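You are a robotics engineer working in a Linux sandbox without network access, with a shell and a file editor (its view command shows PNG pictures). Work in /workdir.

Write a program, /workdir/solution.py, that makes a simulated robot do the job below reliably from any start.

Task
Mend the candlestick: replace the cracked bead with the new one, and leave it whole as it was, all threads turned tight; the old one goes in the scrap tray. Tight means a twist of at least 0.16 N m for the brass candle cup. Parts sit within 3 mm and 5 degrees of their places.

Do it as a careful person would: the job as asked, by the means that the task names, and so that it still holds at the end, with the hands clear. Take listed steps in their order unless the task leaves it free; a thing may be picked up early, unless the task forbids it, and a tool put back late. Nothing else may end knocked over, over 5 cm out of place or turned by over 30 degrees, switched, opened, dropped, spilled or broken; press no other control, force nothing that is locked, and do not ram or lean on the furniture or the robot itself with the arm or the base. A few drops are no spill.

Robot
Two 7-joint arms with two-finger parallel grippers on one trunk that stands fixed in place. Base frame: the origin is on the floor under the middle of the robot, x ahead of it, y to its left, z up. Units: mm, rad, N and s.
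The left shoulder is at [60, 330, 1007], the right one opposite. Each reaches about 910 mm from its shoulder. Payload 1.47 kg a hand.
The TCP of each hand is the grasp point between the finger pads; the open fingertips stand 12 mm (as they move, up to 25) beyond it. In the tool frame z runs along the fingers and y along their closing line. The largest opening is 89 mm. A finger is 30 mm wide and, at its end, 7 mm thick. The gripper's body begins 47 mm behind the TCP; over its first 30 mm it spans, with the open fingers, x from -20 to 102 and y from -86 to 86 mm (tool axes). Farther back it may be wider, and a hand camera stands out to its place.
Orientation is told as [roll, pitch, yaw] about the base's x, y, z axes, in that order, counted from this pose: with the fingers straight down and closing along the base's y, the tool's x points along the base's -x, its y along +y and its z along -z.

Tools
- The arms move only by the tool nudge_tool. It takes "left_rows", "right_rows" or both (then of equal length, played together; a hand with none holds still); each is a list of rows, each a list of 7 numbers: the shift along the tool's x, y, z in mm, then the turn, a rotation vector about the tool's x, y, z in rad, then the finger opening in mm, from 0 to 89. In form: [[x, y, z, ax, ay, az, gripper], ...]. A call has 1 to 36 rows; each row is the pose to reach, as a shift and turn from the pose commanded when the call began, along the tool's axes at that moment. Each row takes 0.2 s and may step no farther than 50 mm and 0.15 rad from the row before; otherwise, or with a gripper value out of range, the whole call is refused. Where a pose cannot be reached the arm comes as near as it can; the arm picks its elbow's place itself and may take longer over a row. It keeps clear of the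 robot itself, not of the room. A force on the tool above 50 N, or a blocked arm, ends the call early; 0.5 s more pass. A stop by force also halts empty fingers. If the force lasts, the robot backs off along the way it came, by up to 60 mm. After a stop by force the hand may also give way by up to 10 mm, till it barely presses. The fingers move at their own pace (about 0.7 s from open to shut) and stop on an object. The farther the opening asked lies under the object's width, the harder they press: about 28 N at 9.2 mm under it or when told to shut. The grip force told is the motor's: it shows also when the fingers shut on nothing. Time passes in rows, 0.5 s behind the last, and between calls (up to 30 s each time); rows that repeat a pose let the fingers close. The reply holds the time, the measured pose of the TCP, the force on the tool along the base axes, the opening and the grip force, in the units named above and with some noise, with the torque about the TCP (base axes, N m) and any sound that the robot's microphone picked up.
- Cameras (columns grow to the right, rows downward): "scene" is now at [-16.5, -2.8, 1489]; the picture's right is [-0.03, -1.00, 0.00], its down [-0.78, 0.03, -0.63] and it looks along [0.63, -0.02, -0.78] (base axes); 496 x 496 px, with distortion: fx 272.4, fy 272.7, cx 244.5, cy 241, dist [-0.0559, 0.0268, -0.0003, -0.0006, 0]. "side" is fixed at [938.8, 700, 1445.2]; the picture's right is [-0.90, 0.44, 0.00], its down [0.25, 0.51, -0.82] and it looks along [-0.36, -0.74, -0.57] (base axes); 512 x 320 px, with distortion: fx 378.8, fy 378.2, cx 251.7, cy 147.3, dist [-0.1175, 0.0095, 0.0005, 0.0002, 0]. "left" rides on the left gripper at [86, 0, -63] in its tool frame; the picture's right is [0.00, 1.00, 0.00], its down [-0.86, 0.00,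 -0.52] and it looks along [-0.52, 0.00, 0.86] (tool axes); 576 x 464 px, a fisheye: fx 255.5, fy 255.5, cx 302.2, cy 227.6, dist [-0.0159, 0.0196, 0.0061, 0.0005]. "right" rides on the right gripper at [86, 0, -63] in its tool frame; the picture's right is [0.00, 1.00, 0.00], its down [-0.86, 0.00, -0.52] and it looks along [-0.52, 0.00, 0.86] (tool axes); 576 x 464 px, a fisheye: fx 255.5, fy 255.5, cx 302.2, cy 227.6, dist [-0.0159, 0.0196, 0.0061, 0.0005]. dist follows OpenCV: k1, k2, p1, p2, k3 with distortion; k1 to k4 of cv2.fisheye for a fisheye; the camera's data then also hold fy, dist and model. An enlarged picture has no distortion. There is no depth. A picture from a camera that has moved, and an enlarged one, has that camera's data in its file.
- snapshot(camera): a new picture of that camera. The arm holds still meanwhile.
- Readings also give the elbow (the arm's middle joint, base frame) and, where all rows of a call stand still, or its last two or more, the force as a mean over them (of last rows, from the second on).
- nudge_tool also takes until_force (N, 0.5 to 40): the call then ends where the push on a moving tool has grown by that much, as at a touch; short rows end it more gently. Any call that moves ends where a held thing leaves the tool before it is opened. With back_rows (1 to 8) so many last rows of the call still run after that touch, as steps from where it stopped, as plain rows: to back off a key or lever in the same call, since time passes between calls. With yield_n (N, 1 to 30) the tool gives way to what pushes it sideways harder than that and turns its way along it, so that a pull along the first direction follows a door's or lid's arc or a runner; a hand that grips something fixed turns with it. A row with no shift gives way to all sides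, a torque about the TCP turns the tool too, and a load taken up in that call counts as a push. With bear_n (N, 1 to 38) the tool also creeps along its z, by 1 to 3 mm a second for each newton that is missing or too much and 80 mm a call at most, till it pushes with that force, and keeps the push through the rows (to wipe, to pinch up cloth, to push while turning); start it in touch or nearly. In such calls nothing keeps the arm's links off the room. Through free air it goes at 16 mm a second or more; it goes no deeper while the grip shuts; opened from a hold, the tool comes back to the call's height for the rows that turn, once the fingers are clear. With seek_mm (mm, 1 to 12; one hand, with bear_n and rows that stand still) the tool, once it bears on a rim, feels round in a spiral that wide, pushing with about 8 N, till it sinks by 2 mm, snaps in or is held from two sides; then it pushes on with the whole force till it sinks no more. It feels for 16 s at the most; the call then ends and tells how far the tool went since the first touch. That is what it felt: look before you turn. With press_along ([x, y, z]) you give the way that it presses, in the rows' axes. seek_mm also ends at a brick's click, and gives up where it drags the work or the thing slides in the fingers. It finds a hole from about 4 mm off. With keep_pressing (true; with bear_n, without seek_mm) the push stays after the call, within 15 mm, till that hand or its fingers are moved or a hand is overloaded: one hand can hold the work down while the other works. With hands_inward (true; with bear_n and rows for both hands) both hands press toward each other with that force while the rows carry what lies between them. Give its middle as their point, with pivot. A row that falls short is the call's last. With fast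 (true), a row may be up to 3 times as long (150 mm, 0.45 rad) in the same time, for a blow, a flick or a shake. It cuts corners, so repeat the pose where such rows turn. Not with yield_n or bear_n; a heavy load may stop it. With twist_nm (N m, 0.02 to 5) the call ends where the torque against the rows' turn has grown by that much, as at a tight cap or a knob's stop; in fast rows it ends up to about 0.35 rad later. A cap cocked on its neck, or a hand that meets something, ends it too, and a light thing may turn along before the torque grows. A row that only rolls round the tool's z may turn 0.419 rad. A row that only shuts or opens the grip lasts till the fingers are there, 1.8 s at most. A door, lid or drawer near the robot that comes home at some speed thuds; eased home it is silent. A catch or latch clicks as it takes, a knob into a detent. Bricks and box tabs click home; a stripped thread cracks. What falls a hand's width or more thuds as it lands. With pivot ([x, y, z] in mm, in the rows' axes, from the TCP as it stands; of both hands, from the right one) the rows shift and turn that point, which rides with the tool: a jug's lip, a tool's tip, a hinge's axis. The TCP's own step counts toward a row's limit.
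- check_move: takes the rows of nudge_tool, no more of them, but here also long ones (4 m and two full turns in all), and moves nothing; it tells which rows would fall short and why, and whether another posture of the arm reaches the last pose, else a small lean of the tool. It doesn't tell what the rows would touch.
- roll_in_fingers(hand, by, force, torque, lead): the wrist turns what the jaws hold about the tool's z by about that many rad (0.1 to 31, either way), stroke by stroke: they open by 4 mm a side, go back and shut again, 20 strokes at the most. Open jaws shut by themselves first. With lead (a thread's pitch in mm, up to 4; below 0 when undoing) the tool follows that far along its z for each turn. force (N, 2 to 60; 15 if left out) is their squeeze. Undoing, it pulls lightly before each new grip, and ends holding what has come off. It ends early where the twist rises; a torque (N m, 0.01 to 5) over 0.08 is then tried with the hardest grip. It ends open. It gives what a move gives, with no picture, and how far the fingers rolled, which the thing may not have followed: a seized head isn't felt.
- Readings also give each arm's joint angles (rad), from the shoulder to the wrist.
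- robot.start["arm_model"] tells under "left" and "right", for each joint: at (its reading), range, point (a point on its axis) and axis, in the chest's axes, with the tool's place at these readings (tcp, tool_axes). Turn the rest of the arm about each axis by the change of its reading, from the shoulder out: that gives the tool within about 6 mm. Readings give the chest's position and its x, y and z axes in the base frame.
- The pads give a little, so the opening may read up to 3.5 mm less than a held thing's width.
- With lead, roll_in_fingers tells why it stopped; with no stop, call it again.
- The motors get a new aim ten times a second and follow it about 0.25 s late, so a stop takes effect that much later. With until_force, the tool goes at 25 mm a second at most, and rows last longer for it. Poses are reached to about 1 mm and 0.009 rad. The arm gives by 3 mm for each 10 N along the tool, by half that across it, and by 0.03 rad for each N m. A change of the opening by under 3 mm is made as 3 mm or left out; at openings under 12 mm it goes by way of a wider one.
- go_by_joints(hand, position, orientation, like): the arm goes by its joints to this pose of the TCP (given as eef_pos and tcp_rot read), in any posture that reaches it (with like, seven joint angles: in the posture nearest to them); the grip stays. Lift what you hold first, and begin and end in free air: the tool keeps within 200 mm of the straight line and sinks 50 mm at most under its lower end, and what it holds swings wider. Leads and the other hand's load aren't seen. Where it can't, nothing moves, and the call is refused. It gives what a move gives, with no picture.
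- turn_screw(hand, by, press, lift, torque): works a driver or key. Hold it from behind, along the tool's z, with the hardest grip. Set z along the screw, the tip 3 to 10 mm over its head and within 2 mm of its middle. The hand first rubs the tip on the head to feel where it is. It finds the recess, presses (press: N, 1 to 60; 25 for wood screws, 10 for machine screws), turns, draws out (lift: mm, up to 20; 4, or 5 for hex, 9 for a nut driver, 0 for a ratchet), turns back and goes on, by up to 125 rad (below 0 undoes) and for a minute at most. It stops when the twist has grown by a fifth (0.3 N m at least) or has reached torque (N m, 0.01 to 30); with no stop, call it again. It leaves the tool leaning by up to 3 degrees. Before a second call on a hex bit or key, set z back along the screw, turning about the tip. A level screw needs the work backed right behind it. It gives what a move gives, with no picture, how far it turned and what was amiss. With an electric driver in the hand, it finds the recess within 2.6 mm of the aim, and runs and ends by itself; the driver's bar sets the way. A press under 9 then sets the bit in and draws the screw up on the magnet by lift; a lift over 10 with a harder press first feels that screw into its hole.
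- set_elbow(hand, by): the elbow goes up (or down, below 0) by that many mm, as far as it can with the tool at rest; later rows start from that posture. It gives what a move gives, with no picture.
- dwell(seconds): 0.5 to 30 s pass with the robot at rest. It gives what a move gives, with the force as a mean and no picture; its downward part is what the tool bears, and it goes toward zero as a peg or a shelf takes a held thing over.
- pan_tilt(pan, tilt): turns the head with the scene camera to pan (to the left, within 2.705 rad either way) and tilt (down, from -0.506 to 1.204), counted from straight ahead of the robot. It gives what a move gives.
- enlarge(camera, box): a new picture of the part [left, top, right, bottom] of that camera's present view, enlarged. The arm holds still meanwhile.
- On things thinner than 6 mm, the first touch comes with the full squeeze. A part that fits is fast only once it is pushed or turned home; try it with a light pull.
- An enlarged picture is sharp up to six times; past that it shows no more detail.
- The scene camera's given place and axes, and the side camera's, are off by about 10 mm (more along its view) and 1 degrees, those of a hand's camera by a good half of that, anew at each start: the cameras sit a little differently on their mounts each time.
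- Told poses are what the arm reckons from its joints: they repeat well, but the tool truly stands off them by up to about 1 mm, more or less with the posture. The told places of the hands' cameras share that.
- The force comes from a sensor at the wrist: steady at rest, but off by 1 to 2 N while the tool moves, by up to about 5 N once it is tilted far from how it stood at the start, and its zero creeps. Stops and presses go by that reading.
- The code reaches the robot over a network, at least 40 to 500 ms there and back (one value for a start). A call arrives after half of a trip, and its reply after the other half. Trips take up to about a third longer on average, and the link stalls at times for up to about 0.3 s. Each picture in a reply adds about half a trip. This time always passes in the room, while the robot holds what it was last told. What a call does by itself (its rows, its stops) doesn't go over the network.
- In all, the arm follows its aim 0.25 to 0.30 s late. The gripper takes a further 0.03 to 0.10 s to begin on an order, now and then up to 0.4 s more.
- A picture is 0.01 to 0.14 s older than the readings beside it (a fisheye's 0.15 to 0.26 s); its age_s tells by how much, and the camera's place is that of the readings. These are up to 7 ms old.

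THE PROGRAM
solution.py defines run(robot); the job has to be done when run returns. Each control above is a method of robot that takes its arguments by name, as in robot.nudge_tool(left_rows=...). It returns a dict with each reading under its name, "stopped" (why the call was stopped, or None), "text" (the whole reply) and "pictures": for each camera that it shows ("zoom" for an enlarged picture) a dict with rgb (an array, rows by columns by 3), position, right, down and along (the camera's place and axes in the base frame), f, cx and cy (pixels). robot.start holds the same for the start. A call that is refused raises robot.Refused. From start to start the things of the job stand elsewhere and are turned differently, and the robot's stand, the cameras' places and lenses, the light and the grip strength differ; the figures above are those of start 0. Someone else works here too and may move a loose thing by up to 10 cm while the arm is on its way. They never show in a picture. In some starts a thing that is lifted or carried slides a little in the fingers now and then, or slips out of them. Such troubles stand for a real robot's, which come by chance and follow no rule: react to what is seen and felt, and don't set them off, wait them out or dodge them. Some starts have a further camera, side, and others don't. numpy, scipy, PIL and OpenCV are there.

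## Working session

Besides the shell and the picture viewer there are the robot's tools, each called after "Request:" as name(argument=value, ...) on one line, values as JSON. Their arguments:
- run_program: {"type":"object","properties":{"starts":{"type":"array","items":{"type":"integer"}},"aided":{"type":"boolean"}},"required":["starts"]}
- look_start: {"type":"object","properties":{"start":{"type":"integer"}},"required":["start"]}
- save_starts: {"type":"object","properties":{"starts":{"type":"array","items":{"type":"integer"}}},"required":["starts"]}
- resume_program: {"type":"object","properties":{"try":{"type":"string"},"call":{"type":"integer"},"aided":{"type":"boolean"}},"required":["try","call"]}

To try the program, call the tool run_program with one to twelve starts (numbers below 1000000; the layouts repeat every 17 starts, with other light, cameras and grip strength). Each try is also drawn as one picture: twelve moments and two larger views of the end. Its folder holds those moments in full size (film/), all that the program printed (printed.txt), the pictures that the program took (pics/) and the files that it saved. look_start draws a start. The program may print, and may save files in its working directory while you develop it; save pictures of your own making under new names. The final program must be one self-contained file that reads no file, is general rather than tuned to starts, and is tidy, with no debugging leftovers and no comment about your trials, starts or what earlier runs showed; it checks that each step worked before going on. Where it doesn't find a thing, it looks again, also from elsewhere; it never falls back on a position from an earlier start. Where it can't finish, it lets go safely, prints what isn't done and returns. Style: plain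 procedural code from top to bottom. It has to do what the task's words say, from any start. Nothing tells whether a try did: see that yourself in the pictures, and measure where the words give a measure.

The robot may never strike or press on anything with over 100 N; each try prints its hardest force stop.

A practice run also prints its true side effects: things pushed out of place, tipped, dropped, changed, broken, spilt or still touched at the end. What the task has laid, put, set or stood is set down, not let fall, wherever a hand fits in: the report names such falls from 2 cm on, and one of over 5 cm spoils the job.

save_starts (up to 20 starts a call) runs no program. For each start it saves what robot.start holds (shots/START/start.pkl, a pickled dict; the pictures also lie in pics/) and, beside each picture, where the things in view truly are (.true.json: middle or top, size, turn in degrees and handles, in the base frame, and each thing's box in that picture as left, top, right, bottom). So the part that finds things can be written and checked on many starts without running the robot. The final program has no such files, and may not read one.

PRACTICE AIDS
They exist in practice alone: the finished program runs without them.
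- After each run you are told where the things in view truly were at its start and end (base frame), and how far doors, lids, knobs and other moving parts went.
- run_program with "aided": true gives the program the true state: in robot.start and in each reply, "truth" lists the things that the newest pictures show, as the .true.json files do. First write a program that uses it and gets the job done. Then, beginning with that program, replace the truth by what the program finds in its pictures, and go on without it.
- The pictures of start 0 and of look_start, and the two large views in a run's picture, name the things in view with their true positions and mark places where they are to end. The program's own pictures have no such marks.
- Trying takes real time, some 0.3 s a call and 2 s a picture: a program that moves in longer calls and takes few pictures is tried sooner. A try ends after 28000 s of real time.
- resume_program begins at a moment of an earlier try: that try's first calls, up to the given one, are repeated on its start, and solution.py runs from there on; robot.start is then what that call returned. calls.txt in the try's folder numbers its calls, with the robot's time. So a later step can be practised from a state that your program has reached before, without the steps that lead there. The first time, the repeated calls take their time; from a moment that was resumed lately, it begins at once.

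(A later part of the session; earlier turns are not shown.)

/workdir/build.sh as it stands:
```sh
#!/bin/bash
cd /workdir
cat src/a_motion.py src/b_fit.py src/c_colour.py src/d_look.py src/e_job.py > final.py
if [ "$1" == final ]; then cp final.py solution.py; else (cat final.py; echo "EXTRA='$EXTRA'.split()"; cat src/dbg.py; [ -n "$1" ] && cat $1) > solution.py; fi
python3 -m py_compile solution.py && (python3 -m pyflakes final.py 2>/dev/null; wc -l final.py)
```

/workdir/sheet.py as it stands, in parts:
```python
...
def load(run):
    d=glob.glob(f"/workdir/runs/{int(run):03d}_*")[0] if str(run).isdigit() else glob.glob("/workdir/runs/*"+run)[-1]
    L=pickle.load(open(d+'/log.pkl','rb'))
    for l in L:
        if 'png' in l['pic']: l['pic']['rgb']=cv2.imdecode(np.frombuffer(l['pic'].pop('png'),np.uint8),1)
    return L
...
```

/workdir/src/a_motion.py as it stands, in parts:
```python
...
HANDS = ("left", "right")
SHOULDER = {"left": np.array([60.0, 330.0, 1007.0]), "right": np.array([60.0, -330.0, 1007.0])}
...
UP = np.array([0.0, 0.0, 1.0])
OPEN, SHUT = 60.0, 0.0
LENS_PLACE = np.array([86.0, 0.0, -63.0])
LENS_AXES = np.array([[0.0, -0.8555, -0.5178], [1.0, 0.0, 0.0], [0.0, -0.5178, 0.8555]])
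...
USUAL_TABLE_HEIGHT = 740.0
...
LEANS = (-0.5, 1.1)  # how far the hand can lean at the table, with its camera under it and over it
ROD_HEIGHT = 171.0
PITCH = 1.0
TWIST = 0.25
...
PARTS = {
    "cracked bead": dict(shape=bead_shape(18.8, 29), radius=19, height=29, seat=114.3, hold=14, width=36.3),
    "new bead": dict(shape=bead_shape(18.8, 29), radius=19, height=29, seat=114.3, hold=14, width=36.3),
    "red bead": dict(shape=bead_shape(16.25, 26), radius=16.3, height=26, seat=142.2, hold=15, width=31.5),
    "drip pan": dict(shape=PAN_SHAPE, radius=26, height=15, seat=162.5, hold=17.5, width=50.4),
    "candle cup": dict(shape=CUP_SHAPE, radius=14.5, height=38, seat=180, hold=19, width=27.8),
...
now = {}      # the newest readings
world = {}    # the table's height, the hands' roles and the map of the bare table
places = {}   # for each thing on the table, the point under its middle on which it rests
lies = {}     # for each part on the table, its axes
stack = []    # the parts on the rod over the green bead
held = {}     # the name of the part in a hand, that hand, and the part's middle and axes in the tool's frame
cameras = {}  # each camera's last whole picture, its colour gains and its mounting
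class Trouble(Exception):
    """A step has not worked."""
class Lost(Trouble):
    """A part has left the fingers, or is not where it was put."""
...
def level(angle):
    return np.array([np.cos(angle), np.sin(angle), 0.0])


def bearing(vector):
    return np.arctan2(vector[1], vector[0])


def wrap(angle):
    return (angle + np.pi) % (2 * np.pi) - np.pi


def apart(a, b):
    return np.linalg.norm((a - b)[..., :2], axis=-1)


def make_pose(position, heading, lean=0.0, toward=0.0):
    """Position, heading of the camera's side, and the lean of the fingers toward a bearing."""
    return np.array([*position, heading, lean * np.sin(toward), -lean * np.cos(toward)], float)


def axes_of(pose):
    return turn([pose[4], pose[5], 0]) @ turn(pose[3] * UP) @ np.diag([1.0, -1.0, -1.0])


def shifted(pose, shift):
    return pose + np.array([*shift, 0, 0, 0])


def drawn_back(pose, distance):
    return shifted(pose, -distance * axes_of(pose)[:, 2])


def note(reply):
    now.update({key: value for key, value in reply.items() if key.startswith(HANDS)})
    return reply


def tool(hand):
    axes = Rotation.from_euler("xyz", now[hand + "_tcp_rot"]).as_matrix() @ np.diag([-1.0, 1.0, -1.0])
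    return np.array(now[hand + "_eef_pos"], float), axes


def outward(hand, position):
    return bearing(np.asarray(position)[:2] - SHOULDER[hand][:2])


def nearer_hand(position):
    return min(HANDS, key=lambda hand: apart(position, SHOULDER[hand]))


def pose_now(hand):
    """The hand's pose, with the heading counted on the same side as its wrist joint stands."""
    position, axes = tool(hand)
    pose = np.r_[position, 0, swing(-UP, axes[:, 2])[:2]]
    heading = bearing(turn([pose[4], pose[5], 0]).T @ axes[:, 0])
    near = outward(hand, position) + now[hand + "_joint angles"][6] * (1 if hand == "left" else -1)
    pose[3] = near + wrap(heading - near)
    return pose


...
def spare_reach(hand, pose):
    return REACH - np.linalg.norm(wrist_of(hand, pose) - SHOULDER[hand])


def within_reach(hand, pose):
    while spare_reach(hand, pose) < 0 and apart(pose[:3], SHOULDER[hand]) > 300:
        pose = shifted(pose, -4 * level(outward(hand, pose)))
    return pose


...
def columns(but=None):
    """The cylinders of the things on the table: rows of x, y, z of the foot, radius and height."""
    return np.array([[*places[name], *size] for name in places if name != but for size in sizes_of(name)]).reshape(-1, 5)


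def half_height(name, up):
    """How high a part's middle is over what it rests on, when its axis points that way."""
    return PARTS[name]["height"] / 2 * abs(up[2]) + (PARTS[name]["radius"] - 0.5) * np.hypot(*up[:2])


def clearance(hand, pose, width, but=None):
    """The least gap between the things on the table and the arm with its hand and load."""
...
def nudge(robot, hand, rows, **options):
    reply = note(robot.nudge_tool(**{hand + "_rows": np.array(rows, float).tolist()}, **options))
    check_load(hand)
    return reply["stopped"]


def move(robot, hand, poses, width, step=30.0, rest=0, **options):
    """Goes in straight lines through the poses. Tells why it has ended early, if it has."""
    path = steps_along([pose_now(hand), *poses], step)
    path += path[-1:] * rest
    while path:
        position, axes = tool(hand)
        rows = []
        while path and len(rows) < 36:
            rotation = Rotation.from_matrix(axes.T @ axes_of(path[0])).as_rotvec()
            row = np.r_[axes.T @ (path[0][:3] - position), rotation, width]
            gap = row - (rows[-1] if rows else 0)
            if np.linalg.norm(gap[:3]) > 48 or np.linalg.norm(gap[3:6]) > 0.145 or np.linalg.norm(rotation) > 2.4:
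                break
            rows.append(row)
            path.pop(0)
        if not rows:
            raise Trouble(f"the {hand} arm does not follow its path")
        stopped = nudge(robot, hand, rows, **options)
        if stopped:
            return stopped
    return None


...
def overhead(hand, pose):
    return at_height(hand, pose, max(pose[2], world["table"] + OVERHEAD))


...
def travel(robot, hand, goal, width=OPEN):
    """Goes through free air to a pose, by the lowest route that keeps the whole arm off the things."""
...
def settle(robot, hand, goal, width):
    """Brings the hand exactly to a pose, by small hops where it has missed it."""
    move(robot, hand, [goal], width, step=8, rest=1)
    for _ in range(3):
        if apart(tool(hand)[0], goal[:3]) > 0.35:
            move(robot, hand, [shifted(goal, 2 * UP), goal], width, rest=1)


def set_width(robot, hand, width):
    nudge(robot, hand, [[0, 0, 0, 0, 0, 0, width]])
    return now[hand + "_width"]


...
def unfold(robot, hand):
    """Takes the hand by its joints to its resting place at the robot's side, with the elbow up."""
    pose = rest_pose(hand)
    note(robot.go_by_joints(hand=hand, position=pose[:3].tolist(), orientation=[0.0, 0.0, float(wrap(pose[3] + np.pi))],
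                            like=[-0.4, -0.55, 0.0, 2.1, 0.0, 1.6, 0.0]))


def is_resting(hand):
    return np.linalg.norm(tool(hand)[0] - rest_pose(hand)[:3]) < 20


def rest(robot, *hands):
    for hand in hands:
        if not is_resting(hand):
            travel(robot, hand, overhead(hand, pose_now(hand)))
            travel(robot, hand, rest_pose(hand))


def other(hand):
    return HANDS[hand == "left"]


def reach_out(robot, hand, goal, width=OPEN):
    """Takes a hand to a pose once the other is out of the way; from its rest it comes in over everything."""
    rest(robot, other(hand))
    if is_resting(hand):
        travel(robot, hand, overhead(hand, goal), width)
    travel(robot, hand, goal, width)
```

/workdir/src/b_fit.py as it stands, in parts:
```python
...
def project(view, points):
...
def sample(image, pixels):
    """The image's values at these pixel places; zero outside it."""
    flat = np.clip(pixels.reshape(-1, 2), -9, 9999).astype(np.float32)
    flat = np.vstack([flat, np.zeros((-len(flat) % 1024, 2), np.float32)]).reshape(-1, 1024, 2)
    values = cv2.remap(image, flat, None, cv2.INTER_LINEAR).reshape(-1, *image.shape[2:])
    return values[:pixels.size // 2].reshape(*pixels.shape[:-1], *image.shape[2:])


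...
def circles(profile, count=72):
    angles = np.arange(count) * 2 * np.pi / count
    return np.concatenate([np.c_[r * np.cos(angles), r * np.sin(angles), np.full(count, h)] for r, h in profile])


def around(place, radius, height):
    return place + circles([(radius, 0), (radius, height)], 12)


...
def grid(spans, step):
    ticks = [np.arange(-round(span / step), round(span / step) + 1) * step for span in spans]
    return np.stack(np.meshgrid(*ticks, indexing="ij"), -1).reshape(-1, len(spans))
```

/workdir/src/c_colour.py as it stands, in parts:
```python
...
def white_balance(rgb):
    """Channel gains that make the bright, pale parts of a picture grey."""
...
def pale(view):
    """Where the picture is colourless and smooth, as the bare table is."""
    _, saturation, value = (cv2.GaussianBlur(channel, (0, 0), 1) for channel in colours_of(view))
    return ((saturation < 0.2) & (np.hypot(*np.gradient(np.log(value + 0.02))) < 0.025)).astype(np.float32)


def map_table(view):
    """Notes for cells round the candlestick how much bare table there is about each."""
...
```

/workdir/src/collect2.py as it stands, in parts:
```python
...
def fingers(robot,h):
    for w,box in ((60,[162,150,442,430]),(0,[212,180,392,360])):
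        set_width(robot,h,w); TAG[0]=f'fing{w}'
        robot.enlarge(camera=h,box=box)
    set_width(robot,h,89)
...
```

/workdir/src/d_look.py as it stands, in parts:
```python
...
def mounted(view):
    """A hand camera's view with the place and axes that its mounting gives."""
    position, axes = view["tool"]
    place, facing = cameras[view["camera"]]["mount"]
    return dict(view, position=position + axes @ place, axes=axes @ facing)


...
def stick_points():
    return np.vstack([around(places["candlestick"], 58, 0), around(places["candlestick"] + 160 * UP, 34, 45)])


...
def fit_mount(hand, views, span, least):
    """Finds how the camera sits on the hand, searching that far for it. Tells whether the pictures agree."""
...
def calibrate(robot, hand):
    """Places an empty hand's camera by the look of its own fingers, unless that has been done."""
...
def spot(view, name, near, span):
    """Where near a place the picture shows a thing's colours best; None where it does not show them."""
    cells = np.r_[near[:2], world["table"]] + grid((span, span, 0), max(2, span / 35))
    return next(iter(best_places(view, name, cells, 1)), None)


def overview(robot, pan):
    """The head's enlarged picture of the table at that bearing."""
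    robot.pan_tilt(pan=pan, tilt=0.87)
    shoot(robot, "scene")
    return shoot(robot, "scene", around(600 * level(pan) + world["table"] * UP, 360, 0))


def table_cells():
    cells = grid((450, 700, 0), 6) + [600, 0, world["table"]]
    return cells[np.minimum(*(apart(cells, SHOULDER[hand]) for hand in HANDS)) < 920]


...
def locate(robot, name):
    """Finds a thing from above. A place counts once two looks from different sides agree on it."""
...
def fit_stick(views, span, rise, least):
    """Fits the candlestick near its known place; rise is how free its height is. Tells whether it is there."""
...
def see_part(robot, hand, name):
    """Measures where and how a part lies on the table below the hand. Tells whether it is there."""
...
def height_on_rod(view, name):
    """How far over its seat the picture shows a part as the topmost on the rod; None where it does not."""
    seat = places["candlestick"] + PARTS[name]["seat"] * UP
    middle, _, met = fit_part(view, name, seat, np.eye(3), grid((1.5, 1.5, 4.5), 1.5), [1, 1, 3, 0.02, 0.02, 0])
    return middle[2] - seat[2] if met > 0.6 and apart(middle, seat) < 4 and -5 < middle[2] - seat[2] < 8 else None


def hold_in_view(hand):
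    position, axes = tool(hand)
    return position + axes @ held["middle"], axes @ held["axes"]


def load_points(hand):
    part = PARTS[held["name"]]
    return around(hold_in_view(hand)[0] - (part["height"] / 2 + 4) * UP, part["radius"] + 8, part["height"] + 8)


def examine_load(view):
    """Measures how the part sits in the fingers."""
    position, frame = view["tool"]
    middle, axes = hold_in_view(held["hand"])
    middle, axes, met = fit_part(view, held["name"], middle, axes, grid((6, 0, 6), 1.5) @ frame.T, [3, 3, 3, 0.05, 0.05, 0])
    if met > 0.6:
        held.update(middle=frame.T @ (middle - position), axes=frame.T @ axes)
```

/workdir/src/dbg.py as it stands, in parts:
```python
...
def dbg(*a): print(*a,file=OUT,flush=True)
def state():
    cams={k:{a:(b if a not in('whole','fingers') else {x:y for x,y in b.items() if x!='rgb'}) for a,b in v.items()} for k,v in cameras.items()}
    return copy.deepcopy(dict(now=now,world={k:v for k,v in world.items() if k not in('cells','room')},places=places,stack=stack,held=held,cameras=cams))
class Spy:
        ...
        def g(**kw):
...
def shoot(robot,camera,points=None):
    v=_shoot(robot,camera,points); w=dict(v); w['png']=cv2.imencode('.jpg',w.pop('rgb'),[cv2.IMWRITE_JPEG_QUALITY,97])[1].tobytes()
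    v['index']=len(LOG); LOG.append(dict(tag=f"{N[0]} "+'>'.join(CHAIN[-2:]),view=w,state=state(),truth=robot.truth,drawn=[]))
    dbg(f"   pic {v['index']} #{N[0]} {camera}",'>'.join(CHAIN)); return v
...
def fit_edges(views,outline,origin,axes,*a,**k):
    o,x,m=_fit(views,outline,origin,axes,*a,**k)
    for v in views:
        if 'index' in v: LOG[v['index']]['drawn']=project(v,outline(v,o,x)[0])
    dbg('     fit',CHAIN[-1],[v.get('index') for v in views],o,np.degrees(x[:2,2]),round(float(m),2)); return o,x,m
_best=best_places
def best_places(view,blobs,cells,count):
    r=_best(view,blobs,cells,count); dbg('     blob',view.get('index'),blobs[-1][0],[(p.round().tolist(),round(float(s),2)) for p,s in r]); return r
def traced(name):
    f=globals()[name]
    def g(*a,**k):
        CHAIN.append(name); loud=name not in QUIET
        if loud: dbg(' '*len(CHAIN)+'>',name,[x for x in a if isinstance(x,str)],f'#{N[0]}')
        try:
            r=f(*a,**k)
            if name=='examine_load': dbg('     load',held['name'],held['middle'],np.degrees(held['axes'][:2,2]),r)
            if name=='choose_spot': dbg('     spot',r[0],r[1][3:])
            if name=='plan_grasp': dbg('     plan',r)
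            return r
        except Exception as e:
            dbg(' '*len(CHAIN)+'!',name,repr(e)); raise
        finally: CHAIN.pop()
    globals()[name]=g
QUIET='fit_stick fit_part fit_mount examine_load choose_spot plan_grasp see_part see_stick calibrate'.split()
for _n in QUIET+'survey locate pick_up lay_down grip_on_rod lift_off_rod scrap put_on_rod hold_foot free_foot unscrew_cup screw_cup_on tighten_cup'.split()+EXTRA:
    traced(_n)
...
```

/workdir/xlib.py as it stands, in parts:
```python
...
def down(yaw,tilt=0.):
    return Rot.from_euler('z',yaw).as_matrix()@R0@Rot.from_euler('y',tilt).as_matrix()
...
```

```bash
cd /workdir; grep -l check_move e*.py xlib.py t*.py; grep -h -i -m2 "fall short\|falls short\|would reach\|all rows\|every row" runs/*/printed.txt | cut -c1-400 | head; python3 - <<'E'
import pickle
S=pickle.load(open('shots/0/start.pkl','rb'))
for h in('left','right'): print([j['range'] for j in S['arm_model'][h]['joints']] if 'joints' in S['arm_model'][h] else S['arm_model'][h])
E
```

```text
e1.py
{'stopped': None, 'text': 'right hand would fall short: row 3 (row 3: joint 7 at its end (1 is at the shoulder); short by 786.0 mm and 2.304 rad; no clear posture reaches the last pose from here)', 'right hand would fall short': 'row 3 (row 3: joint 7 at its end (1 is at the shoulder); short by 786.0 mm and 2.304 rad; no clear posture reaches the last pose from here)', 'truth': [{'name': 'candlest
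{'at': [1.23674, -0.53913, -0.69098, 2.06141, -0.33528, 1.51407, -2.50228], 'range': [[-3.05433, 3.05433], [-2.02458, 2.05949], [-3.05433, 3.05433], [-0.05236, 3.15905], [-3.05433, 3.05433], [-1.65806, 3.10669], [-3.05433, 3.05433]], 'point': [[60.0, 330.0, 0.0], [60.0, 330.0, 0.0], [10.7, 472.1, 251.5], [53.7, 450.3, 272.2], [346.6, 264.4, 326.4], [346.6, 264.4, 326.4], [407.8, 219.1, 229.4]], 'axis': [[0.0, 0.0, -1.0], [0.9447, 0.3279, 0.0], [0.1683, -0.4849, -0.8582], [0.5487, 0.7694, -0.3271], [-0.8016, 0.5952, 0.0554], [0.5962, 0.8028, 0.0014], [-0.0018, -0.0004, 1.0]], 'slides': [False, False, False, False, False, False, False], 'tcp': [408.1, 219.1, 79.6], 'tool_axes': [[-1.0, -0.0006, -0.0018], [-0.0006, 1.0, 0.0004], [0.0018, 0.0004, -1.0]]}
{'at': [1.05697, -0.49812, -0.38432, 1.96175, -0.18221, 1.64654, -2.44032], 'range': [[-3.05433, 3.05433], [-2.02458, 2.05949], [-3.05433, 3.05433], [-0.05236, 3.15905], [-3.05433, 3.05433], [-1.65806, 3.10669], [-3.05433, 3.05433]], 'point': [[60.0, -330.0, 0.0], [60.0, -330.0, 0.0], [-8.8, -451.9, 257.4], [29.4, -424.3, 280.7], [294.8, -218.1, 382.2], [294.8, -218.1, 382.2], [352.9, -169.3, 285.2]], 'axis': [[0.0, 0.0, 1.0], [-0.8709, 0.4915, 0.0], [-0.2348, -0.416, 0.8785], [-0.6454, 0.7426, 0.1792], [0.7615, 0.6438, 0.0746], [-0.6455, 0.7637, -0.0016], [0.0002, -0.0019, -1.0]], 'slides': [False, False, False, False, False, False, False], 'tcp': [352.9, -169.5, 135.4], 'tool_axes': [[-1.0, -0.0004, -0.0002], [-0.0004, 1.0, -0.0019], [0.0002, -0.0019, -1.0]]}
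```

```bash
cd /workdir; python3 - <<'E'
p='src/a_motion.py'; s=open(p).read()
def rep(a,b,n=1):
    global s
    assert s.count(a)>=1,a
    s=s.replace(a,b)
rep('''def move(robot''','''def row_to(hand, pose, width):
    position, axes = tool(hand)
    return np.r_[axes.T @ (pose[:3] - position), Rotation.from_matrix(axes.T @ axes_of(pose)).as_rotvec(), width]


def can_reach(robot, hand, poses):
    poses = [pose_now(hand), *poses]
    rows = [row_to(hand, pose, OPEN).tolist() for a, b in zip(poses, poses[1:]) for pose in np.linspace(a, b, 5)[1:]]
    return f"{hand} hand would fall short" not in robot.check_move(**{hand + "_rows": rows})


def move(robot''')
rep('''        position, axes = tool(hand)
        rows = []
''','''        rows = []
''')
rep('''            rotation = Rotation.from_matrix(axes.T @ axes_of(path[0])).as_rotvec()
            row = np.r_[axes.T @ (path[0][:3] - position), rotation, width]
''','''            row = row_to(hand, path[0], width)
''')
rep("np.linalg.norm(rotation) > 2.4","np.linalg.norm(row[3:6]) > 2.4")
open(p,'w').write(s)
E
cat > src/e_job.py <<'E'


# ---------------------------------------------------------------- parts on the table

def jaws_for(name):
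    return PARTS[name]["width"] + 17


def leaning(name, up):
    """For a part whose axis points that way in the tool's frame: the lean to set it down with, and its tilt then."""
    upright = np.arctan2(up[0], -up[2])
    if "bead" in name:
        upright = (upright + 1) % np.pi - 1
    lean = np.clip(upright, *LEANS)
    return lean, abs(upright - lean)


def tilted(angle):
    return np.array([np.sin(angle), 0.0, np.cos(angle)])


def carrying(middle, heading):
    """The pose that holds the part with its middle at that place, as nearly upright as the hand can lean."""
    pose = make_pose(middle, heading, leaning(held["name"], held["axes"][:, 2])[0], heading)
    return shifted(pose, -axes_of(pose) @ held["middle"])


def headings(hand, place):
    return outward(hand, place) + np.linspace(-2.1, 2.1, 15)


def merit(hand, pose, width, but=None):
    """How good a pose is to work in; below zero it is too tight or too far."""
    gap = min(clearance(hand, way, width, but) for way in (pose, drawn_back(pose, 45)))
    return min(gap - 4, 30, 10 * (spare_reach(hand, pose) + 2))


def best_pose(hand, poses, width, but=None):
    """The pose with the most room, and the least turn from the hand's present heading; and its merit."""
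    merits = np.array([merit(hand, pose, width, but) for pose in poses])
    turns = np.abs(np.array(poses)[:, 3] - pose_now(hand)[3])
    best = np.argmax(merits - 3 * turns)
    return poses[best], merits[best]


def grasp_pose(name, heading, lean):
    """The pose that has a part well between the pads, with the fingers off the table now and when it is set down."""
    part, up = PARTS[name], lies[name][:, 2]
    pose = make_pose(places[name] + half_height(name, up) * UP, heading, lean, heading)
    last_lean, tilt = leaning(name, axes_of(pose).T @ up)
    points = grid((12, 0, 4), 1) + [0, 0, part["hold"] + 4]
    aside, ahead = points[:, 0], 25 - part["width"] ** 2 / 720 - points[:, 2]
    scores = np.minimum(ahead, 15 - abs(aside)) - 0.05 * abs(aside)
    for angle, axis, weight in ((lean, up, 5), (last_lean, tilted(tilt), 0.7)):
        below = ahead * np.cos(angle) + (aside + 15 * np.sign(angle)) * np.sin(angle)
        scores -= weight * np.maximum(below + 2.5 - half_height(name, axis), 0)
    return shifted(pose, -axes_of(pose) @ points[np.argmax(scores)]), tilt


def before_grasp(hand, pose):
    return within_reach(hand, shifted(drawn_back(pose, 45), 15 * UP))


def plan_grasp(robot, name):
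    """The hand and pose for a part on the table: one that can right it, with room, little lean, and the worker first."""
    place, up = places[name], lies[name][:, 2]
    plans = []
    for hand in HANDS:
        along = wrap(bearing(up) + np.array([0, np.pi]) - outward(hand, place))
        for heading in headings(hand, place) if abs(up[2]) > 0.9 else outward(hand, place) + along[abs(along) < 2.5]:
            for lean in np.linspace(*LEANS, 17):
                pose, tilt = grasp_pose(name, heading, round(lean, 1))
                good = merit(hand, pose, jaws_for(name), name)
                score = min(good, 12) + 0.1 * good - 30 * (good < 0) - 6 * abs(lean) - 4 * (abs(lean) > 0.05) - 20 * tilt
                plans.append((score + 3 * (hand == world["worker"]) - 0.3 * abs(heading - pose_now(hand)[3]), good, hand, pose))
    plans = sorted((plan for plan in plans if plan[1] > -4), key=lambda plan: -plan[0])
    for _, _, hand, pose in plans[:40]:
        rest(robot, other(hand))
        if can_reach(robot, hand, [overhead(hand, pose)] * is_resting(hand) + [before_grasp(hand, pose), pose]):
            return hand, pose
    raise Trouble(f"no hand can get at the {name}")


def grip(robot, hand, name, middle, axes):
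    """Shuts the fingers on a part and notes how it sits in them. Tells whether they have it."""
    width = set_width(robot, hand, SHUT)
    if abs(width - PARTS[name]["width"]) > 3.5:
        set_width(robot, hand, jaws_for(name))
        return False
    position, frame = tool(hand)
    held.update(name=name, hand=hand, middle=frame.T @ (middle - position) * [1, 0, 1], axes=frame.T @ axes)
    return True


def release(robot, width=None):
    hand, name = held["hand"], held["name"]
    held.clear()
    set_width(robot, hand, width or jaws_for(name))


def lower(robot, hand, depth, force):
    """Lowers the hand slowly, at most by that depth, until it touches. Tells whether it has."""
    return move(robot, hand, [shifted(pose_now(hand), -depth * UP)], SHUT, step=2, until_force=force) is not None


def pick_up(robot, name):
    """Takes a part from the table, after a last look at it."""
    lies.setdefault(name, np.eye(3))
    hand, pose = plan_grasp(robot, name)
    for _ in range(8):
        looked = hand, pose
        reach_out(robot, hand, before_grasp(hand, pose))
        seen = calibrate(robot, hand) and see_part(robot, hand, name)
        if not seen:
            locate(robot, name)
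        hand, pose = plan_grasp(robot, name)
        change = pose - looked[1]
        if not seen or hand != looked[0] or np.linalg.norm(change[:3]) > 12 or np.linalg.norm(change[3:]) > 0.35:
            continue
        move(robot, hand, [drawn_back(pose, 35)], jaws_for(name), step=10)
        blocked = move(robot, hand, [pose], jaws_for(name), step=4, rest=1, until_force=5)
        if not blocked and grip(robot, hand, name, places[name] + half_height(name, lies[name][:, 2]) * UP, lies[name]):
            del places[name], lies[name]
            move(robot, hand, [shifted(pose, 35 * UP)], SHUT, step=10)
            return
        move(robot, hand, [drawn_back(pose, 45)], jaws_for(name), step=10)
    raise Trouble(f"the {name} could not be picked up")


def choose_spot(robot):
    """A free place on the table for the part in the hand, and the pose that sets it there."""
    hand, name, cells = held["hand"], held["name"], world["cells"]
    rise = half_height(name, tilted(leaning(name, held["axes"][:, 2])[1]))
    things = columns()
    gap = np.min(apart(cells[:, None], things[:, :3]) - things[:, 3], 1) - PARTS[name]["radius"]
    room = world["room"] - PARTS[name]["radius"]
    far = np.maximum(apart(cells, SHOULDER[world["worker"]]) - 660, 0)
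    scores = np.minimum(room, 40) + 0.7 * np.minimum(gap, 50) - 0.08 * apart(cells, places["candlestick"]) - far
    scores[(room < 10) | (gap < 25) | (far > 35)] = -np.inf
    while scores.max() > -np.inf:
        place = np.r_[cells[np.argmax(scores), :2], world["table"]]
        poses = [carrying(place + rise * UP, heading) for heading in headings(hand, place)]
        for _ in range(3):
            pose, good = best_pose(hand, poses, jaws_for(name))
            if good > 4 and can_reach(robot, hand, [within_reach(hand, drawn_back(pose, 70)), pose]):
                return place, pose
            poses = [each for each in poses if abs(each[3] - pose[3]) > 0.5]
        scores[apart(cells, place) < 20] = -np.inf
    raise Trouble(f"there is no free place for the {name}")


def lay_down(robot):
    """Sets the part in the hand on a free place of the table, upright if the hand can lean that far."""
    hand, name = held["hand"], held["name"]
    for _ in range(6):
        place, pose = choose_spot(robot)
        travel(robot, hand, within_reach(hand, drawn_back(pose, 70)))
        view = shoot(robot, hand, around(place, 45, 0))
        if sample(pale(view), project(view, place + circles([(8, 0), (PARTS[name]["radius"] + 6, 0)]))).mean() > 0.6:
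            blocked = move(robot, hand, [shifted(pose, 30 * UP), shifted(pose, 12 * UP)], SHUT, step=5, until_force=5)
            if not blocked and lower(robot, hand, 22, 2.5):
                release(robot)
                places[name] = place
                move(robot, hand, [before_grasp(hand, pose)], jaws_for(name), step=10, rest=2)
                if not see_part(robot, hand, name):
                    locate(robot, name)
                return
            move(robot, hand, [shifted(pose, 55 * UP)], SHUT, step=10)
        world["room"] = np.minimum(world["room"], apart(world["cells"], place))
    raise Trouble(f"the {name} could not be set down")


def fetch(robot, name):
    """Gets a part upright into the worker's upright hand; one that lies, or stands too far, is first stood nearer."""
    for _ in range(7):
        pick_up(robot, name)
        if held["hand"] == world["worker"] and abs(leaning(name, held["axes"][:, 2])[0]) < 0.15:
            return
        lay_down(robot)
    raise Trouble(f"the {name} could not be taken upright")


def lay_in_scrap(robot):
    """Sets the part in the hand down in the middle of the scrap tray."""
    hand, name = held["hand"], held["name"]
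    for _ in range(6):
        tray = places["scrap tray"]
        middle = tray + (4 + PARTS[name]["height"] / 2) * UP
        for lean in (0, 0.15, 0.3, 0.45):
            poses = [make_pose(middle, heading, lean, outward(hand, tray)) for heading in headings(hand, tray)]
            pose, good = best_pose(hand, [shifted(p, -axes_of(p) @ held["middle"]) for p in poses], jaws_for(name), "scrap tray")
            if good > 0:
                break
        travel(robot, hand, within_reach(hand, shifted(pose, 110 * UP)))
        place = spot(shoot(robot, hand), "scrap tray", tray, 140)
        if place is None:
            locate(robot, "scrap tray")
            continue
        places["scrap tray"] = place
        if apart(place, tray) > 12:
            continue
        pose = shifted(pose, place - tray)
        move(robot, hand, [shifted(pose, 45 * UP)], SHUT, step=15)
        if not move(robot, hand, [shifted(pose, 12 * UP)], SHUT, step=4, until_force=4) and lower(robot, hand, 20, 2.5):
            release(robot, PARTS[name]["width"] + 10)
            places[name] = place
            move(robot, hand, [shifted(pose, 70 * UP)], PARTS[name]["width"] + 10, step=10, rest=2)
            if spot(shoot(robot, hand, around(place, 70, 30)), name, place, 26) is None:
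                raise Lost(f"the {name} is not in the scrap tray")
            return
        move(robot, hand, [shifted(pose, 60 * UP)], SHUT, step=10)
    raise Trouble(f"the {name} could not be put in the scrap tray")


# ---------------------------------------------------------------- parts on the rod

def over_rod(heading):
    """The pose from which the worker's camera sees the rod's tip past the load, or past the empty fingers."""
    if held:
        return carrying(places["candlestick"] + (ROD_HEIGHT + 26 + PARTS[held["name"]]["height"] / 2) * UP, heading)
    return make_pose(places["candlestick"] + 232 * UP, heading)


def see_stick(robot, offset=None):
    """Takes the worker over the candlestick, wherever that now stands, and measures its place.

    The offset is the hand's heading from straight outward; without it the hand turns as little as it can.
    """
    hand = world["worker"]
    if offset is None:
        offset = np.clip(pose_now(hand)[3] - outward(hand, places["candlestick"]), -2.1, 2.1)
    for _ in range(6):
        stick = places["candlestick"]
        reach_out(robot, hand, within_reach(hand, over_rod(outward(hand, stick) + offset)))
        view = shoot(robot, hand, np.vstack([stick_points(), load_points(hand)]) if held else stick_points())
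        if fit_stick([view], 9, 0, 0.4):
            if apart(places["candlestick"], stick) < 6:
                return view
            continue
        place = spot(shoot(robot, hand), "candlestick", stick, 140)
        if place is None:
            locate(robot, "candlestick")
        elif apart(place, stick) > 8:
            places["candlestick"] = place
        else:
            offset -= 0.9 * np.sign(offset + 1e-3)
    raise Trouble("the candlestick does not look as it should")


def leave_rod(robot, name):
    hand = world["worker"]
    move(robot, hand, [over_rod(pose_now(hand)[3])], jaws_for(name), step=10)


def grip_on_rod(robot, name, offset=None):
    """Grips the topmost part of the candlestick."""
    hand, part = world["worker"], PARTS[name]
    for _ in range(3):
        see_stick(robot, offset)
        middle = places["candlestick"] + part["seat"] * UP
        pose = make_pose(middle + part["hold"] * UP, pose_now(hand)[3])
        move(robot, hand, [shifted(pose, (part["height"] / 2 + 12) * UP)], jaws_for(name), step=10)
        if not move(robot, hand, [shifted(pose, 3 * UP)], jaws_for(name), step=4, until_force=4):
            settle(robot, hand, pose, jaws_for(name))
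            if grip(robot, hand, name, middle, np.eye(3)):
                return
        leave_rod(robot, name)
    raise Trouble(f"the {name} could not be gripped")


def lift_off_rod(robot):
    """Slides the part in the hand off the rod."""
    hand, name = held["hand"], held["name"]
    rise = places["candlestick"][2] + ROD_HEIGHT + 26 + PARTS[name]["height"] / 2 - hold_in_view(hand)[0][2]
    if move(robot, hand, [shifted(pose_now(hand), rise * UP)], SHUT, step=5, rest=1, until_force=5):
        raise Trouble(f"the {name} sticks on the rod")
    if name in stack:
        stack.remove(name)


def put_on_rod(robot):
    """Guides the part in the hand down the rod until it rests."""
    hand, name = held["hand"], held["name"]
    part = PARTS[name]
    entry = 4 if name == "candle cup" else 9
    for miss in ([0, 0], [0, 0], [1.5, 0], [-1.5, 0], [0, 1.2], [0, -1.2], [3, 0], [-3, 0]):
        examine_load(see_stick(robot))
        heading = pose_now(hand)[3]
        aim = places["candlestick"] + miss[0] * level(heading) + miss[1] * level(heading + np.pi / 2)
        mouth = aim + (ROD_HEIGHT + part["height"] / 2) * UP
        settle(robot, hand, carrying(mouth + 5 * UP, heading), SHUT)
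        lower(robot, hand, 5 + entry + 3, 6)
        if hold_in_view(hand)[0][2] < mouth[2] - entry:
            if name != "candle cup":
                move(robot, hand, [carrying(aim + (part["seat"] + 4) * UP, heading)], SHUT, step=4, until_force=6)
                lower(robot, hand, 8, 3)
            if hold_in_view(hand)[0][2] < aim[2] + part["seat"] + (7 if name == "candle cup" else 4):
                stack.append(name)
                return
        lift_off_rod(robot)
    raise Trouble(f"the {name} does not go on the rod")


# ---------------------------------------------------------------- the candle cup's thread

def hold_foot(robot):
    """The free hand presses the foot down with its shut fingertips, so that it cannot turn with the cup."""
    hand, stick = other(world["worker"]), places["candlestick"]
    ahead = outward(hand, stick)
    poses = []
    for toward in ahead + np.array([0, 0.25, -0.25, 0.5, -0.5]):
        for side in (1, -1):
            poses.append(drawn_back(make_pose(stick + 12 * UP - 33 * level(toward), toward + side * np.pi / 2, 0.7, toward), 25))
    pose = max(poses, key=lambda pose: merit(hand, pose, 0, "candlestick") - 5 * abs(wrap(bearing(axes_of(pose)[:, 2]) - ahead)))
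    near = shifted(drawn_back(pose, 130), 15 * UP)
    travel(robot, hand, overhead(hand, near), SHUT)
    travel(robot, hand, near, SHUT)
    world["steadied"] = True
    blocked = move(robot, hand, [shifted(pose, 14 * UP)], SHUT, step=8, until_force=5)
    if blocked or not lower(robot, hand, 22, 5):
        raise Trouble("the foot could not be held")
    nudge(robot, hand, np.zeros((8, 7)), bear_n=12, keep_pressing=True, press_along=(tool(hand)[1].T @ -UP).tolist())


def free_foot(robot):
    if world["steadied"]:
        hand = other(world["worker"])
        pose = shifted(pose_now(hand), 18 * UP)
        move(robot, hand, [pose, drawn_back(pose, 130)], SHUT, step=15)
        world["steadied"] = False
        rest(robot, hand)


def roll(robot, angle, count):
    """Turns the gripped cup clockwise by that angle in so many rows, following its thread."""
    angles = np.linspace(0, angle, count + 1)[1:]
    nudge(robot, held["hand"], [[0, 0, each * PITCH / (2 * np.pi), 0, 0, each, SHUT] for each in angles])


def regrip_cup(robot, offset):
    """Takes a new grip on the cup, with the hand's heading that far from straight outward."""
    hand, name, stick = world["worker"], "candle cup", places["candlestick"]
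    pose = make_pose(np.r_[stick[:2], tool(hand)[0][2]], outward(hand, stick) + offset)
    held.clear()
    set_width(robot, hand, jaws_for(name))
    settle(robot, hand, pose, jaws_for(name))
    if not grip(robot, hand, name, pose[:3] - PARTS[name]["hold"] * UP, np.eye(3)):
        raise Lost("the candle cup is no longer between the fingers")


def undo_thread(robot):
    """Turns the cup back, stroke by stroke, until a light pull lifts it."""
    hand = world["worker"]
    for stroke in range(14):
        if stroke or not held:
            regrip_cup(robot, -2.1)
        roll(robot, -4.1, 28)
        pose = pose_now(hand)
        bound = move(robot, hand, [shifted(pose, 4 * UP)], SHUT, step=0.8, rest=1, until_force=3)
        move(robot, hand, [pose], SHUT)
        if not bound:
            return
    raise Trouble("the candle cup does not come off its thread")


def run_down(robot):
    """Turns the cup lightly until the twist rises. Returns how far the fingers have rolled."""
    held.clear()
    rolled = 0.0
    for _ in range(4):
        reply = note(robot.roll_in_fingers(hand=world["worker"], by=31, force=15, lead=PITCH, torque=0.06))
        rolled += float(reply["fingers rolled"])
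        if "rose" in reply["text"]:
            return rolled
    raise Trouble("the candle cup does not run down its thread")


def tighten(robot):
    """Turns the cup on by small steps until the wrist feels the twist."""
    hand = world["worker"]
    for _ in range(3):
        regrip_cup(robot, 0.8)
        idle = now[hand + "_wrist_torque"][2]
        for _ in range(25):
            roll(robot, 0.06, 4)
            if now[hand + "_wrist_torque"][2] - max(idle, 0) > TWIST:
                return
    raise Trouble("the candle cup does not get tight")


# ---------------------------------------------------------------- the job

def survey(robot):
    """Finds the things, and measures the candlestick, the table's height and the worker's camera."""
    for hand in HANDS:
        unfold(robot, hand)
    view = overview(robot, 0.0)
    for name in ("candlestick", "scrap tray", "new bead"):
        for place in best_places(view, name, table_cells(), 1):
            places[name] = place
    first = dict(places)
    for _ in range(3):
        locate(robot, "candlestick")
        hand = world["worker"] = nearer_hand(places["candlestick"])
        views = []
        for offset in (1.6, 0, -1.6):
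            reach_out(robot, hand, within_reach(hand, over_rod(outward(hand, places["candlestick"]) + offset)))
            calibrate(robot, hand)
            views.append(shoot(robot, hand, stick_points()))
        if "fingers" in cameras[hand] and fit_stick(views, 15, 6, 0.2):
            break
    else:
        raise Trouble("the candlestick could not be measured")
    for _ in range(3):
        fit_mount(hand, [cameras[hand]["fingers"], *views], 0, 0.3)
        views = [mounted(each) for each in views]
        fit_stick(views, 0, 1, 0.2)
    world["table"] = places["candlestick"][2]
    shift = places["candlestick"] - first.get("candlestick", places["candlestick"])
    shift[:2] *= np.linalg.norm(shift) < 45
    cameras["scene"]["shift"] = shift
    places.update({name: place + shift for name, place in first.items() if name != "candlestick"})
    map_table(dict(view, position=view["position"] + shift))


def take(robot, name):
    """Gets a part off the rod, or off the table if it has fallen there."""
    if name not in stack:
        pick_up(robot, name)
        return
    if name == "candle cup":
        grip_on_rod(robot, name, -2.1)
        hold_foot(robot)
        undo_thread(robot)
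        free_foot(robot)
    else:
        grip_on_rod(robot, name)
    lift_off_rod(robot)


def set_aside(robot, name):
    take(robot, name)
    lay_down(robot)


def scrap(robot, name):
    locate(robot, "scrap tray")
    take(robot, name)
    lay_in_scrap(robot)


def put_on(robot, name):
    if name not in stack:
        if name not in lies:
            locate(robot, name)
        fetch(robot, name)
        put_on_rod(robot)
        release(robot)
        leave_rod(robot, name)
    height = height_on_rod(see_stick(robot), name)
    if height is None:
        places[name] = places["candlestick"]
        raise Lost(f"the {name} is not on the rod")


def screw_on(robot, name):
    if name in stack:
        grip_on_rod(robot, name)
    else:
        fetch(robot, name)
        put_on_rod(robot)
    hold_foot(robot)
    run_down(robot)
    tighten(robot)
    release(robot)
    leave_rod(robot, name)
    free_foot(robot)
    height = height_on_rod(see_stick(robot), name)
    if height is None or height > 3:
        raise Trouble(f"the {name} is not down on its seat")


def recover(robot, name):
    """Finds a lost part: on the rod, or else on the table."""
    free_foot(robot)
    if name in stack:
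        stack.remove(name)
    where = places.pop(name, places["candlestick"])
    for hand in HANDS:
        if not is_resting(hand):
            travel(robot, hand, overhead(hand, pose_now(hand)), now[hand + "_width"])
    if height_on_rod(see_stick(robot), name) is not None:
        stack.append(name)
    else:
        places[name] = where
        lies.pop(name, None)
        locate(robot, name)


def carry_out(robot, step, name):
    for _ in range(5):
        try:
            return step(robot, name)
        except Lost as loss:
            print(f"Looking again: {loss}.")
            recover(robot, name)
    raise Trouble(f"the {name} keeps getting lost")


def let_go(robot):
    """Leaves a held part on the rod or the table, and takes both hands clear."""
    free_foot(robot)
    if held and held["name"] not in stack:
        try:
            lay_down(robot)
        except Trouble:
            if held:
                lower(robot, held["hand"], tool(held["hand"])[0][2] - world["table"], 3)
    if held:
        release(robot)
    rest(robot, *HANDS)


def run(robot):
    note(robot.start)
    world.update(table=USUAL_TABLE_HEIGHT, steadied=False)
    stack[:] = ["cracked bead", "red bead", "drip pan", "candle cup"]
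    for camera, picture in robot.start["pictures"].items():
        cameras[camera] = dict(whole=picture, gain=white_balance(picture["rgb"]), mount=(LENS_PLACE, LENS_AXES), shift=np.zeros(3))
    steps = [(set_aside, "candle cup"), (set_aside, "drip pan"), (set_aside, "red bead"), (scrap, "cracked bead"),
             (put_on, "new bead"), (put_on, "red bead"), (put_on, "drip pan"), (screw_on, "candle cup")]
    try:
        survey(robot)
        while steps:
            carry_out(robot, *steps[0])
            steps.pop(0)
        print("The candlestick is mended.")
    except (Trouble, robot.Refused) as trouble:
        print(f"Stopped: {trouble}. Not done:", "; ".join(f"{step.__name__.replace('_', ' ')} the {name}" for step, name in steps))
    try:
        let_go(robot)
    except (Trouble, robot.Refused) as trouble:
        print(f"The hands may not be clear: {trouble}.")
E
python3 - <<'E'
p='/workdir/src/dbg.py'; s=open(p).read()
s=s.replace("places=places,stack","places=places,lies=lies,stack")
s=s.replace('''def best_places(view,blobs,cells,count):
    r=_best(view,blobs,cells,count); dbg('     blob',view.get('index'),blobs[-1][0],[(p.round().tolist(),round(float(s),2)) for p,s in r]); return r''','''def best_places(view,name,cells,count):
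    r=_best(view,name,cells,count); dbg('     blob',view.get('index'),name,[p.round().tolist() for p in r],round(float(BS[0]),2)); return r
_bs=blob_scores; BS=[0]
def blob_scores(*a):
    r=_bs(*a); BS[0]=r.max(); return r''')
s=s.replace("if name=='plan_grasp': dbg('     plan',r)","if name=='plan_grasp': dbg('     plan',r)\n            if name=='height_on_rod': dbg('     height',a[1],r)\n            if name=='see_part': dbg('     part',a[2],r,places[a[2]],lies.get(a[2],np.eye(3))[:,2])\n            if name=='run_down': dbg('     rolled',r)")
s=s.replace("see_stick calibrate'.split()","see_stick calibrate height_on_rod'.split()")
s=s.replace("'survey locate pick_up lay_down grip_on_rod lift_off_rod scrap put_on_rod hold_foot free_foot unscrew_cup screw_cup_on tighten_cup'","'survey locate pick_up lay_down grip_on_rod lift_off_rod lay_in_scrap put_on_rod hold_foot undo_thread run_down tighten recover let_go'")
s=s.replace("            N[0]+=1\n","            if name=='check_move':\n                dbg('     check',r['text'][:230]); return r\n            N[0]+=1\n")
s=s.replace("    dbg('     fit',CHAIN[-1]","    if not(CHAIN[-1]=='fit_part' and len(a[-1])!=4): dbg('     fit',CHAIN[-1]")
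s=s.replace("    globals()[name]=g\n","    g.__name__=name; globals()[name]=g\n")
open(p,'w').write(s)
E
./build.sh; cat runs/022_start5/calls.txt | tail -3; grep -o "'fingers rolled[^,]*," -h runs/0*/printed.txt | head -2
```

```text
1316 final.py
42 203.7 s nudge_tool
43 205.7 s nudge_tool
44 209.2 s nudge_tool
'fingers rolled: -3.142',
'fingers rolled: -3.142',
```

Request:
run_program(starts=[2,3,8,9], aided=true)

```text
start 2: the program ran to its end; ended at 210 s after 94 calls; force stops 0; side effects: none; picture: runs/023_start2/film.png
truly, at the start (base frame, mm): candlestick foot middle [467.0, -28.0, 825.0], turned -80.0 degrees; blue glass bead middle [467.0, -28.0, 783.0], turned -80.0 degrees; green glass bead middle [467.0, -28.0, 824.0], turned -80.0 degrees; new bead middle [501.0, 214.0, 759.0], turned -60.0 degrees; red glass bead middle [467.0, -28.0, 882.0], turned -80.0 degrees; brass drip pan middle [467.0, -28.0, 902.0], turned -80.0 degrees; brass candle cup middle [467.0, -28.0, 920.0], turned -80.0 degrees; cracked bead middle [467.0, -28.0, 854.0], turned -80.0 degrees; scrap tray top [565.0, -230.0, 744.0], turned -90.0 degrees; repair tray middle [466.0, 165.0, 746.0], turned -60.0 degrees
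truly, at the end (base frame, mm): candlestick foot middle [467.0, -29.0, 825.0], turned -80.0 degrees; blue glass bead middle [467.0, -29.0, 783.0], turned -80.0 degrees; brass spacer middle [467.0, -29.0, 805.0], turned -80.0 degrees; green glass bead middle [467.0, -29.0, 825.0], turned -80.0 degrees; new bead middle [501.0, 214.0, 759.0], turned -60.0 degrees; red glass bead middle [467.0, -29.0, 882.0], turned -80.0 degrees; brass drip pan middle [467.0, -27.0, 905.0], turned -78.0 degrees; brass candle cup middle [471.0, -10.0, 917.0], turned 147.0 degrees; cracked bead middle [467.0, -29.0, 855.0], turned -80.0 degrees; scrap tray top [565.0, -230.0, 744.0], turned -90.0 degrees; folded purple t-shirt middle [495.0, 472.0, 771.0], turned -89.0 degrees; folded purple t-shirt middle [486.0, 475.0, 750.0], turned -91.0 degrees
Stopped: the candle cup sticks on the rod. Not done: set aside the candle cup; set aside the drip pan; set aside the red bead; scrap the cracked bead; put on the new bead; put on the red bead; put on the drip pan; screw on the candle cup

start 3: the program ran to its end; ended at 239 s after 94 calls; force stops 0; side effects: none; picture: runs/023_start3/film.png
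truly, at the start (base frame, mm): candlestick foot middle [376.0, -156.0, 825.0], turned -48.0 degrees; blue glass bead middle [376.0, -156.0, 783.0], turned -48.0 degrees; brass spacer middle [376.0, -156.0, 804.0], turned -48.0 degrees; green glass bead middle [376.0, -156.0, 824.0], turned -48.0 degrees; new bead middle [520.0, 165.0, 759.0], turned -78.0 degrees; red glass bead middle [376.0, -156.0, 882.0], turned -48.0 degrees; brass drip pan middle [375.0, -156.0, 902.0], turned -48.0 degrees; brass candle cup middle [376.0, -156.0, 920.0], turned -48.0 degrees; cracked bead middle [376.0, -156.0, 854.0], turned -48.0 degrees; scrap tray top [520.0, -55.0, 744.0], turned 100.0 degrees; repair tray middle [471.0, 129.0, 746.0], turned -78.0 degrees; scrap tray middle [520.0, -55.0, 754.0], turned 100.0 degrees; leaflet middle [736.0, -46.0, 873.0], turned -90.0 degrees
truly, at the end (base frame, mm): candlestick foot middle [376.0, -156.0, 825.0], turned -48.0 degrees; blue glass bead middle [376.0, -156.0, 783.0], turned -48.0 degrees; brass spacer middle [376.0, -156.0, 804.0], turned -48.0 degrees; green glass bead middle [376.0, -156.0, 824.0], turned -48.0 degrees; new bead middle [520.0, 165.0, 759.0], turned -78.0 degrees; red glass bead middle [376.0, -156.0, 882.0], turned -48.0 degrees; brass drip pan middle [376.0, -156.0, 902.0], turned -48.0 degrees; brass candle cup middle [340.0, -50.0, 759.0], turned 161.0 degrees; cracked bead middle [376.0, -156.0, 854.0], turned -48.0 degrees; scrap tray top [520.0, -55.0, 744.0], turned 100.0 degrees; scrap tray middle [520.0, -55.0, 754.0], turned 100.0 degrees; repair tray middle [471.0, 129.0, 746.0], turned -78.0 degrees; leaflet middle [736.0, -46.0, 873.0], turned -90.0 degrees; folded purple t-shirt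 middle [495.0, 472.0, 771.0], turned -89.0 degrees; folded purple t-shirt middle [486.0, 475.0, 750.0], turned -91.0 degrees
(*a,**k)
  File "solution.py", line 938, in lay_down
    if not see_part(robot, hand, name):
           ~~~~~~~~^^^^^^^^^^^^^^^^^^^
  File "solution.py", line 1375, in g
    r=f(*a,**k)
  File "solution.py", line 741, in see_part
    fits.append(fit_part(view, name, middle, axes, grid((9, 9, 6), 1.5), [5, 5, 4, 0.05, 0.05, 0.2]))
                ~~~~~~~~^^^^^^^^^^^^^^^^^^^^^^^^^^^^^^^^^^^^^^^^^^^^^^^^^^^^^^^^^^^^^^^^^^^^^^^^^^^^
  File "solution.py", line 1375, in g
    r=f(*a,**k)
  File "solution.py", line 726, in fit_part
    middle, axes, _ = fit_edges([view], outline, middle, axes, spread, (3, 3, 2, 2, 1.3, 1.3))
    ^^^^^^^^^^^^^^^
TypeError: cannot unpack non-iterable NoneType object

start 8: the program ran to its end; ended at 212 s after 93 calls; force stops 0; side effects: none; picture: runs/023_start8/film.png
truly, at the start (base frame, mm): candlestick foot middle [472.0, -220.0, 825.0], turned -114.0 degrees; blue glass bead middle [472.0, -220.0, 783.0], turned -114.0 degrees; green glass bead middle [472.0, -220.0, 824.0], turned -114.0 degrees; new bead middle [849.0, -13.0, 759.0], turned -134.0 degrees; red glass bead middle [472.0, -219.0, 882.0], turned -114.0 degrees; brass drip pan middle [472.0, -219.0, 902.0], turned -114.0 degrees; brass candle cup middle [472.0, -220.0, 920.0], turned -114.0 degrees; cracked bead middle [472.0, -220.0, 854.0], turned -114.0 degrees; scrap tray top [597.0, -57.0, 744.0], turned -31.0 degrees
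truly, at the end (base frame, mm): candlestick foot middle [473.0, -220.0, 825.0], turned -114.0 degrees; blue glass bead middle [473.0, -220.0, 783.0], turned -114.0 degrees; green glass bead middle [473.0, -220.0, 824.0], turned -114.0 degrees; new bead middle [849.0, -13.0, 759.0], turned -134.0 degrees; red glass bead middle [473.0, -220.0, 882.0], turned -114.0 degrees; brass drip pan middle [473.0, -220.0, 902.0], turned -114.0 degrees; brass candle cup middle [463.0, -109.0, 759.0], turned 90.0 degrees; cracked bead middle [473.0, -220.0, 854.0], turned -114.0 degrees; scrap tray top [597.0, -57.0, 744.0], turned -31.0 degrees; scrap tray middle [597.0, -57.0, 754.0], turned -31.0 degrees; repair tray middle [793.0, 7.0, 746.0], turned -134.0 degrees; leaflet middle [856.0, -257.0, 873.0], turned -137.0 degrees
(*a,**k)
  File "solution.py", line 938, in lay_down
    if not see_part(robot, hand, name):
           ~~~~~~~~^^^^^^^^^^^^^^^^^^^
  File "solution.py", line 1375, in g
    r=f(*a,**k)
  File "solution.py", line 741, in see_part
    fits.append(fit_part(view, name, middle, axes, grid((9, 9, 6), 1.5), [5, 5, 4, 0.05, 0.05, 0.2]))
                ~~~~~~~~^^^^^^^^^^^^^^^^^^^^^^^^^^^^^^^^^^^^^^^^^^^^^^^^^^^^^^^^^^^^^^^^^^^^^^^^^^^^
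  File "solution.py", line 1375, in g
    r=f(*a,**k)
  File "solution.py", line 726, in fit_part
    middle, axes, _ = fit_edges([view], outline, middle, axes, spread, (3, 3, 2, 2, 1.3, 1.3))
    ^^^^^^^^^^^^^^^
TypeError: cannot unpack non-iterable NoneType object

start 9: the program ran to its end; ended at 212 s after 90 calls; force stops 0; side effects: none; picture: runs/023_start9/film.png
truly, at the start (base frame, mm): candlestick foot middle [678.0, -79.0, 825.0], turned 171.0 degrees; blue glass bead middle [678.0, -79.0, 783.0], turned 171.0 degrees; green glass bead middle [678.0, -79.0, 824.0], turned 171.0 degrees; new bead middle [859.0, 82.0, 759.0], turned -113.0 degrees; red glass bead middle [678.0, -79.0, 882.0], turned 171.0 degrees; brass drip pan middle [678.0, -79.0, 902.0], turned 171.0 degrees; brass candle cup middle [678.0, -79.0, 920.0], turned 171.0 degrees; cracked bead middle [678.0, -79.0, 854.0], turned 171.0 degrees; scrap tray top [462.0, -110.0, 744.0], turned 74.0 degrees; scrap tray middle [462.0, -110.0, 754.0], turned 74.0 degrees
truly, at the end (base frame, mm): candlestick foot middle [677.0, -80.0, 825.0], turned 171.0 degrees; blue glass bead middle [677.0, -79.0, 783.0], turned 171.0 degrees; brass spacer middle [677.0, -79.0, 804.0], turned 171.0 degrees; green glass bead middle [677.0, -79.0, 824.0], turned 171.0 degrees; new bead middle [859.0, 82.0, 759.0], turned -113.0 degrees; red glass bead middle [677.0, -79.0, 882.0], turned 171.0 degrees; brass drip pan middle [678.0, -79.0, 903.0], turned 171.0 degrees; brass candle cup middle [686.0, -67.0, 919.0], turned 0.0 degrees; cracked bead middle [677.0, -79.0, 854.0], turned 171.0 degrees; scrap tray top [462.0, -110.0, 744.0], turned 74.0 degrees
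Stopped: the candle cup sticks on the rod. Not done: set aside the candle cup; set aside the drip pan; set aside the red bead; scrap the cracked bead; put on the new bead; put on the red bead; put on the drip pan; screw on the candle cup
```

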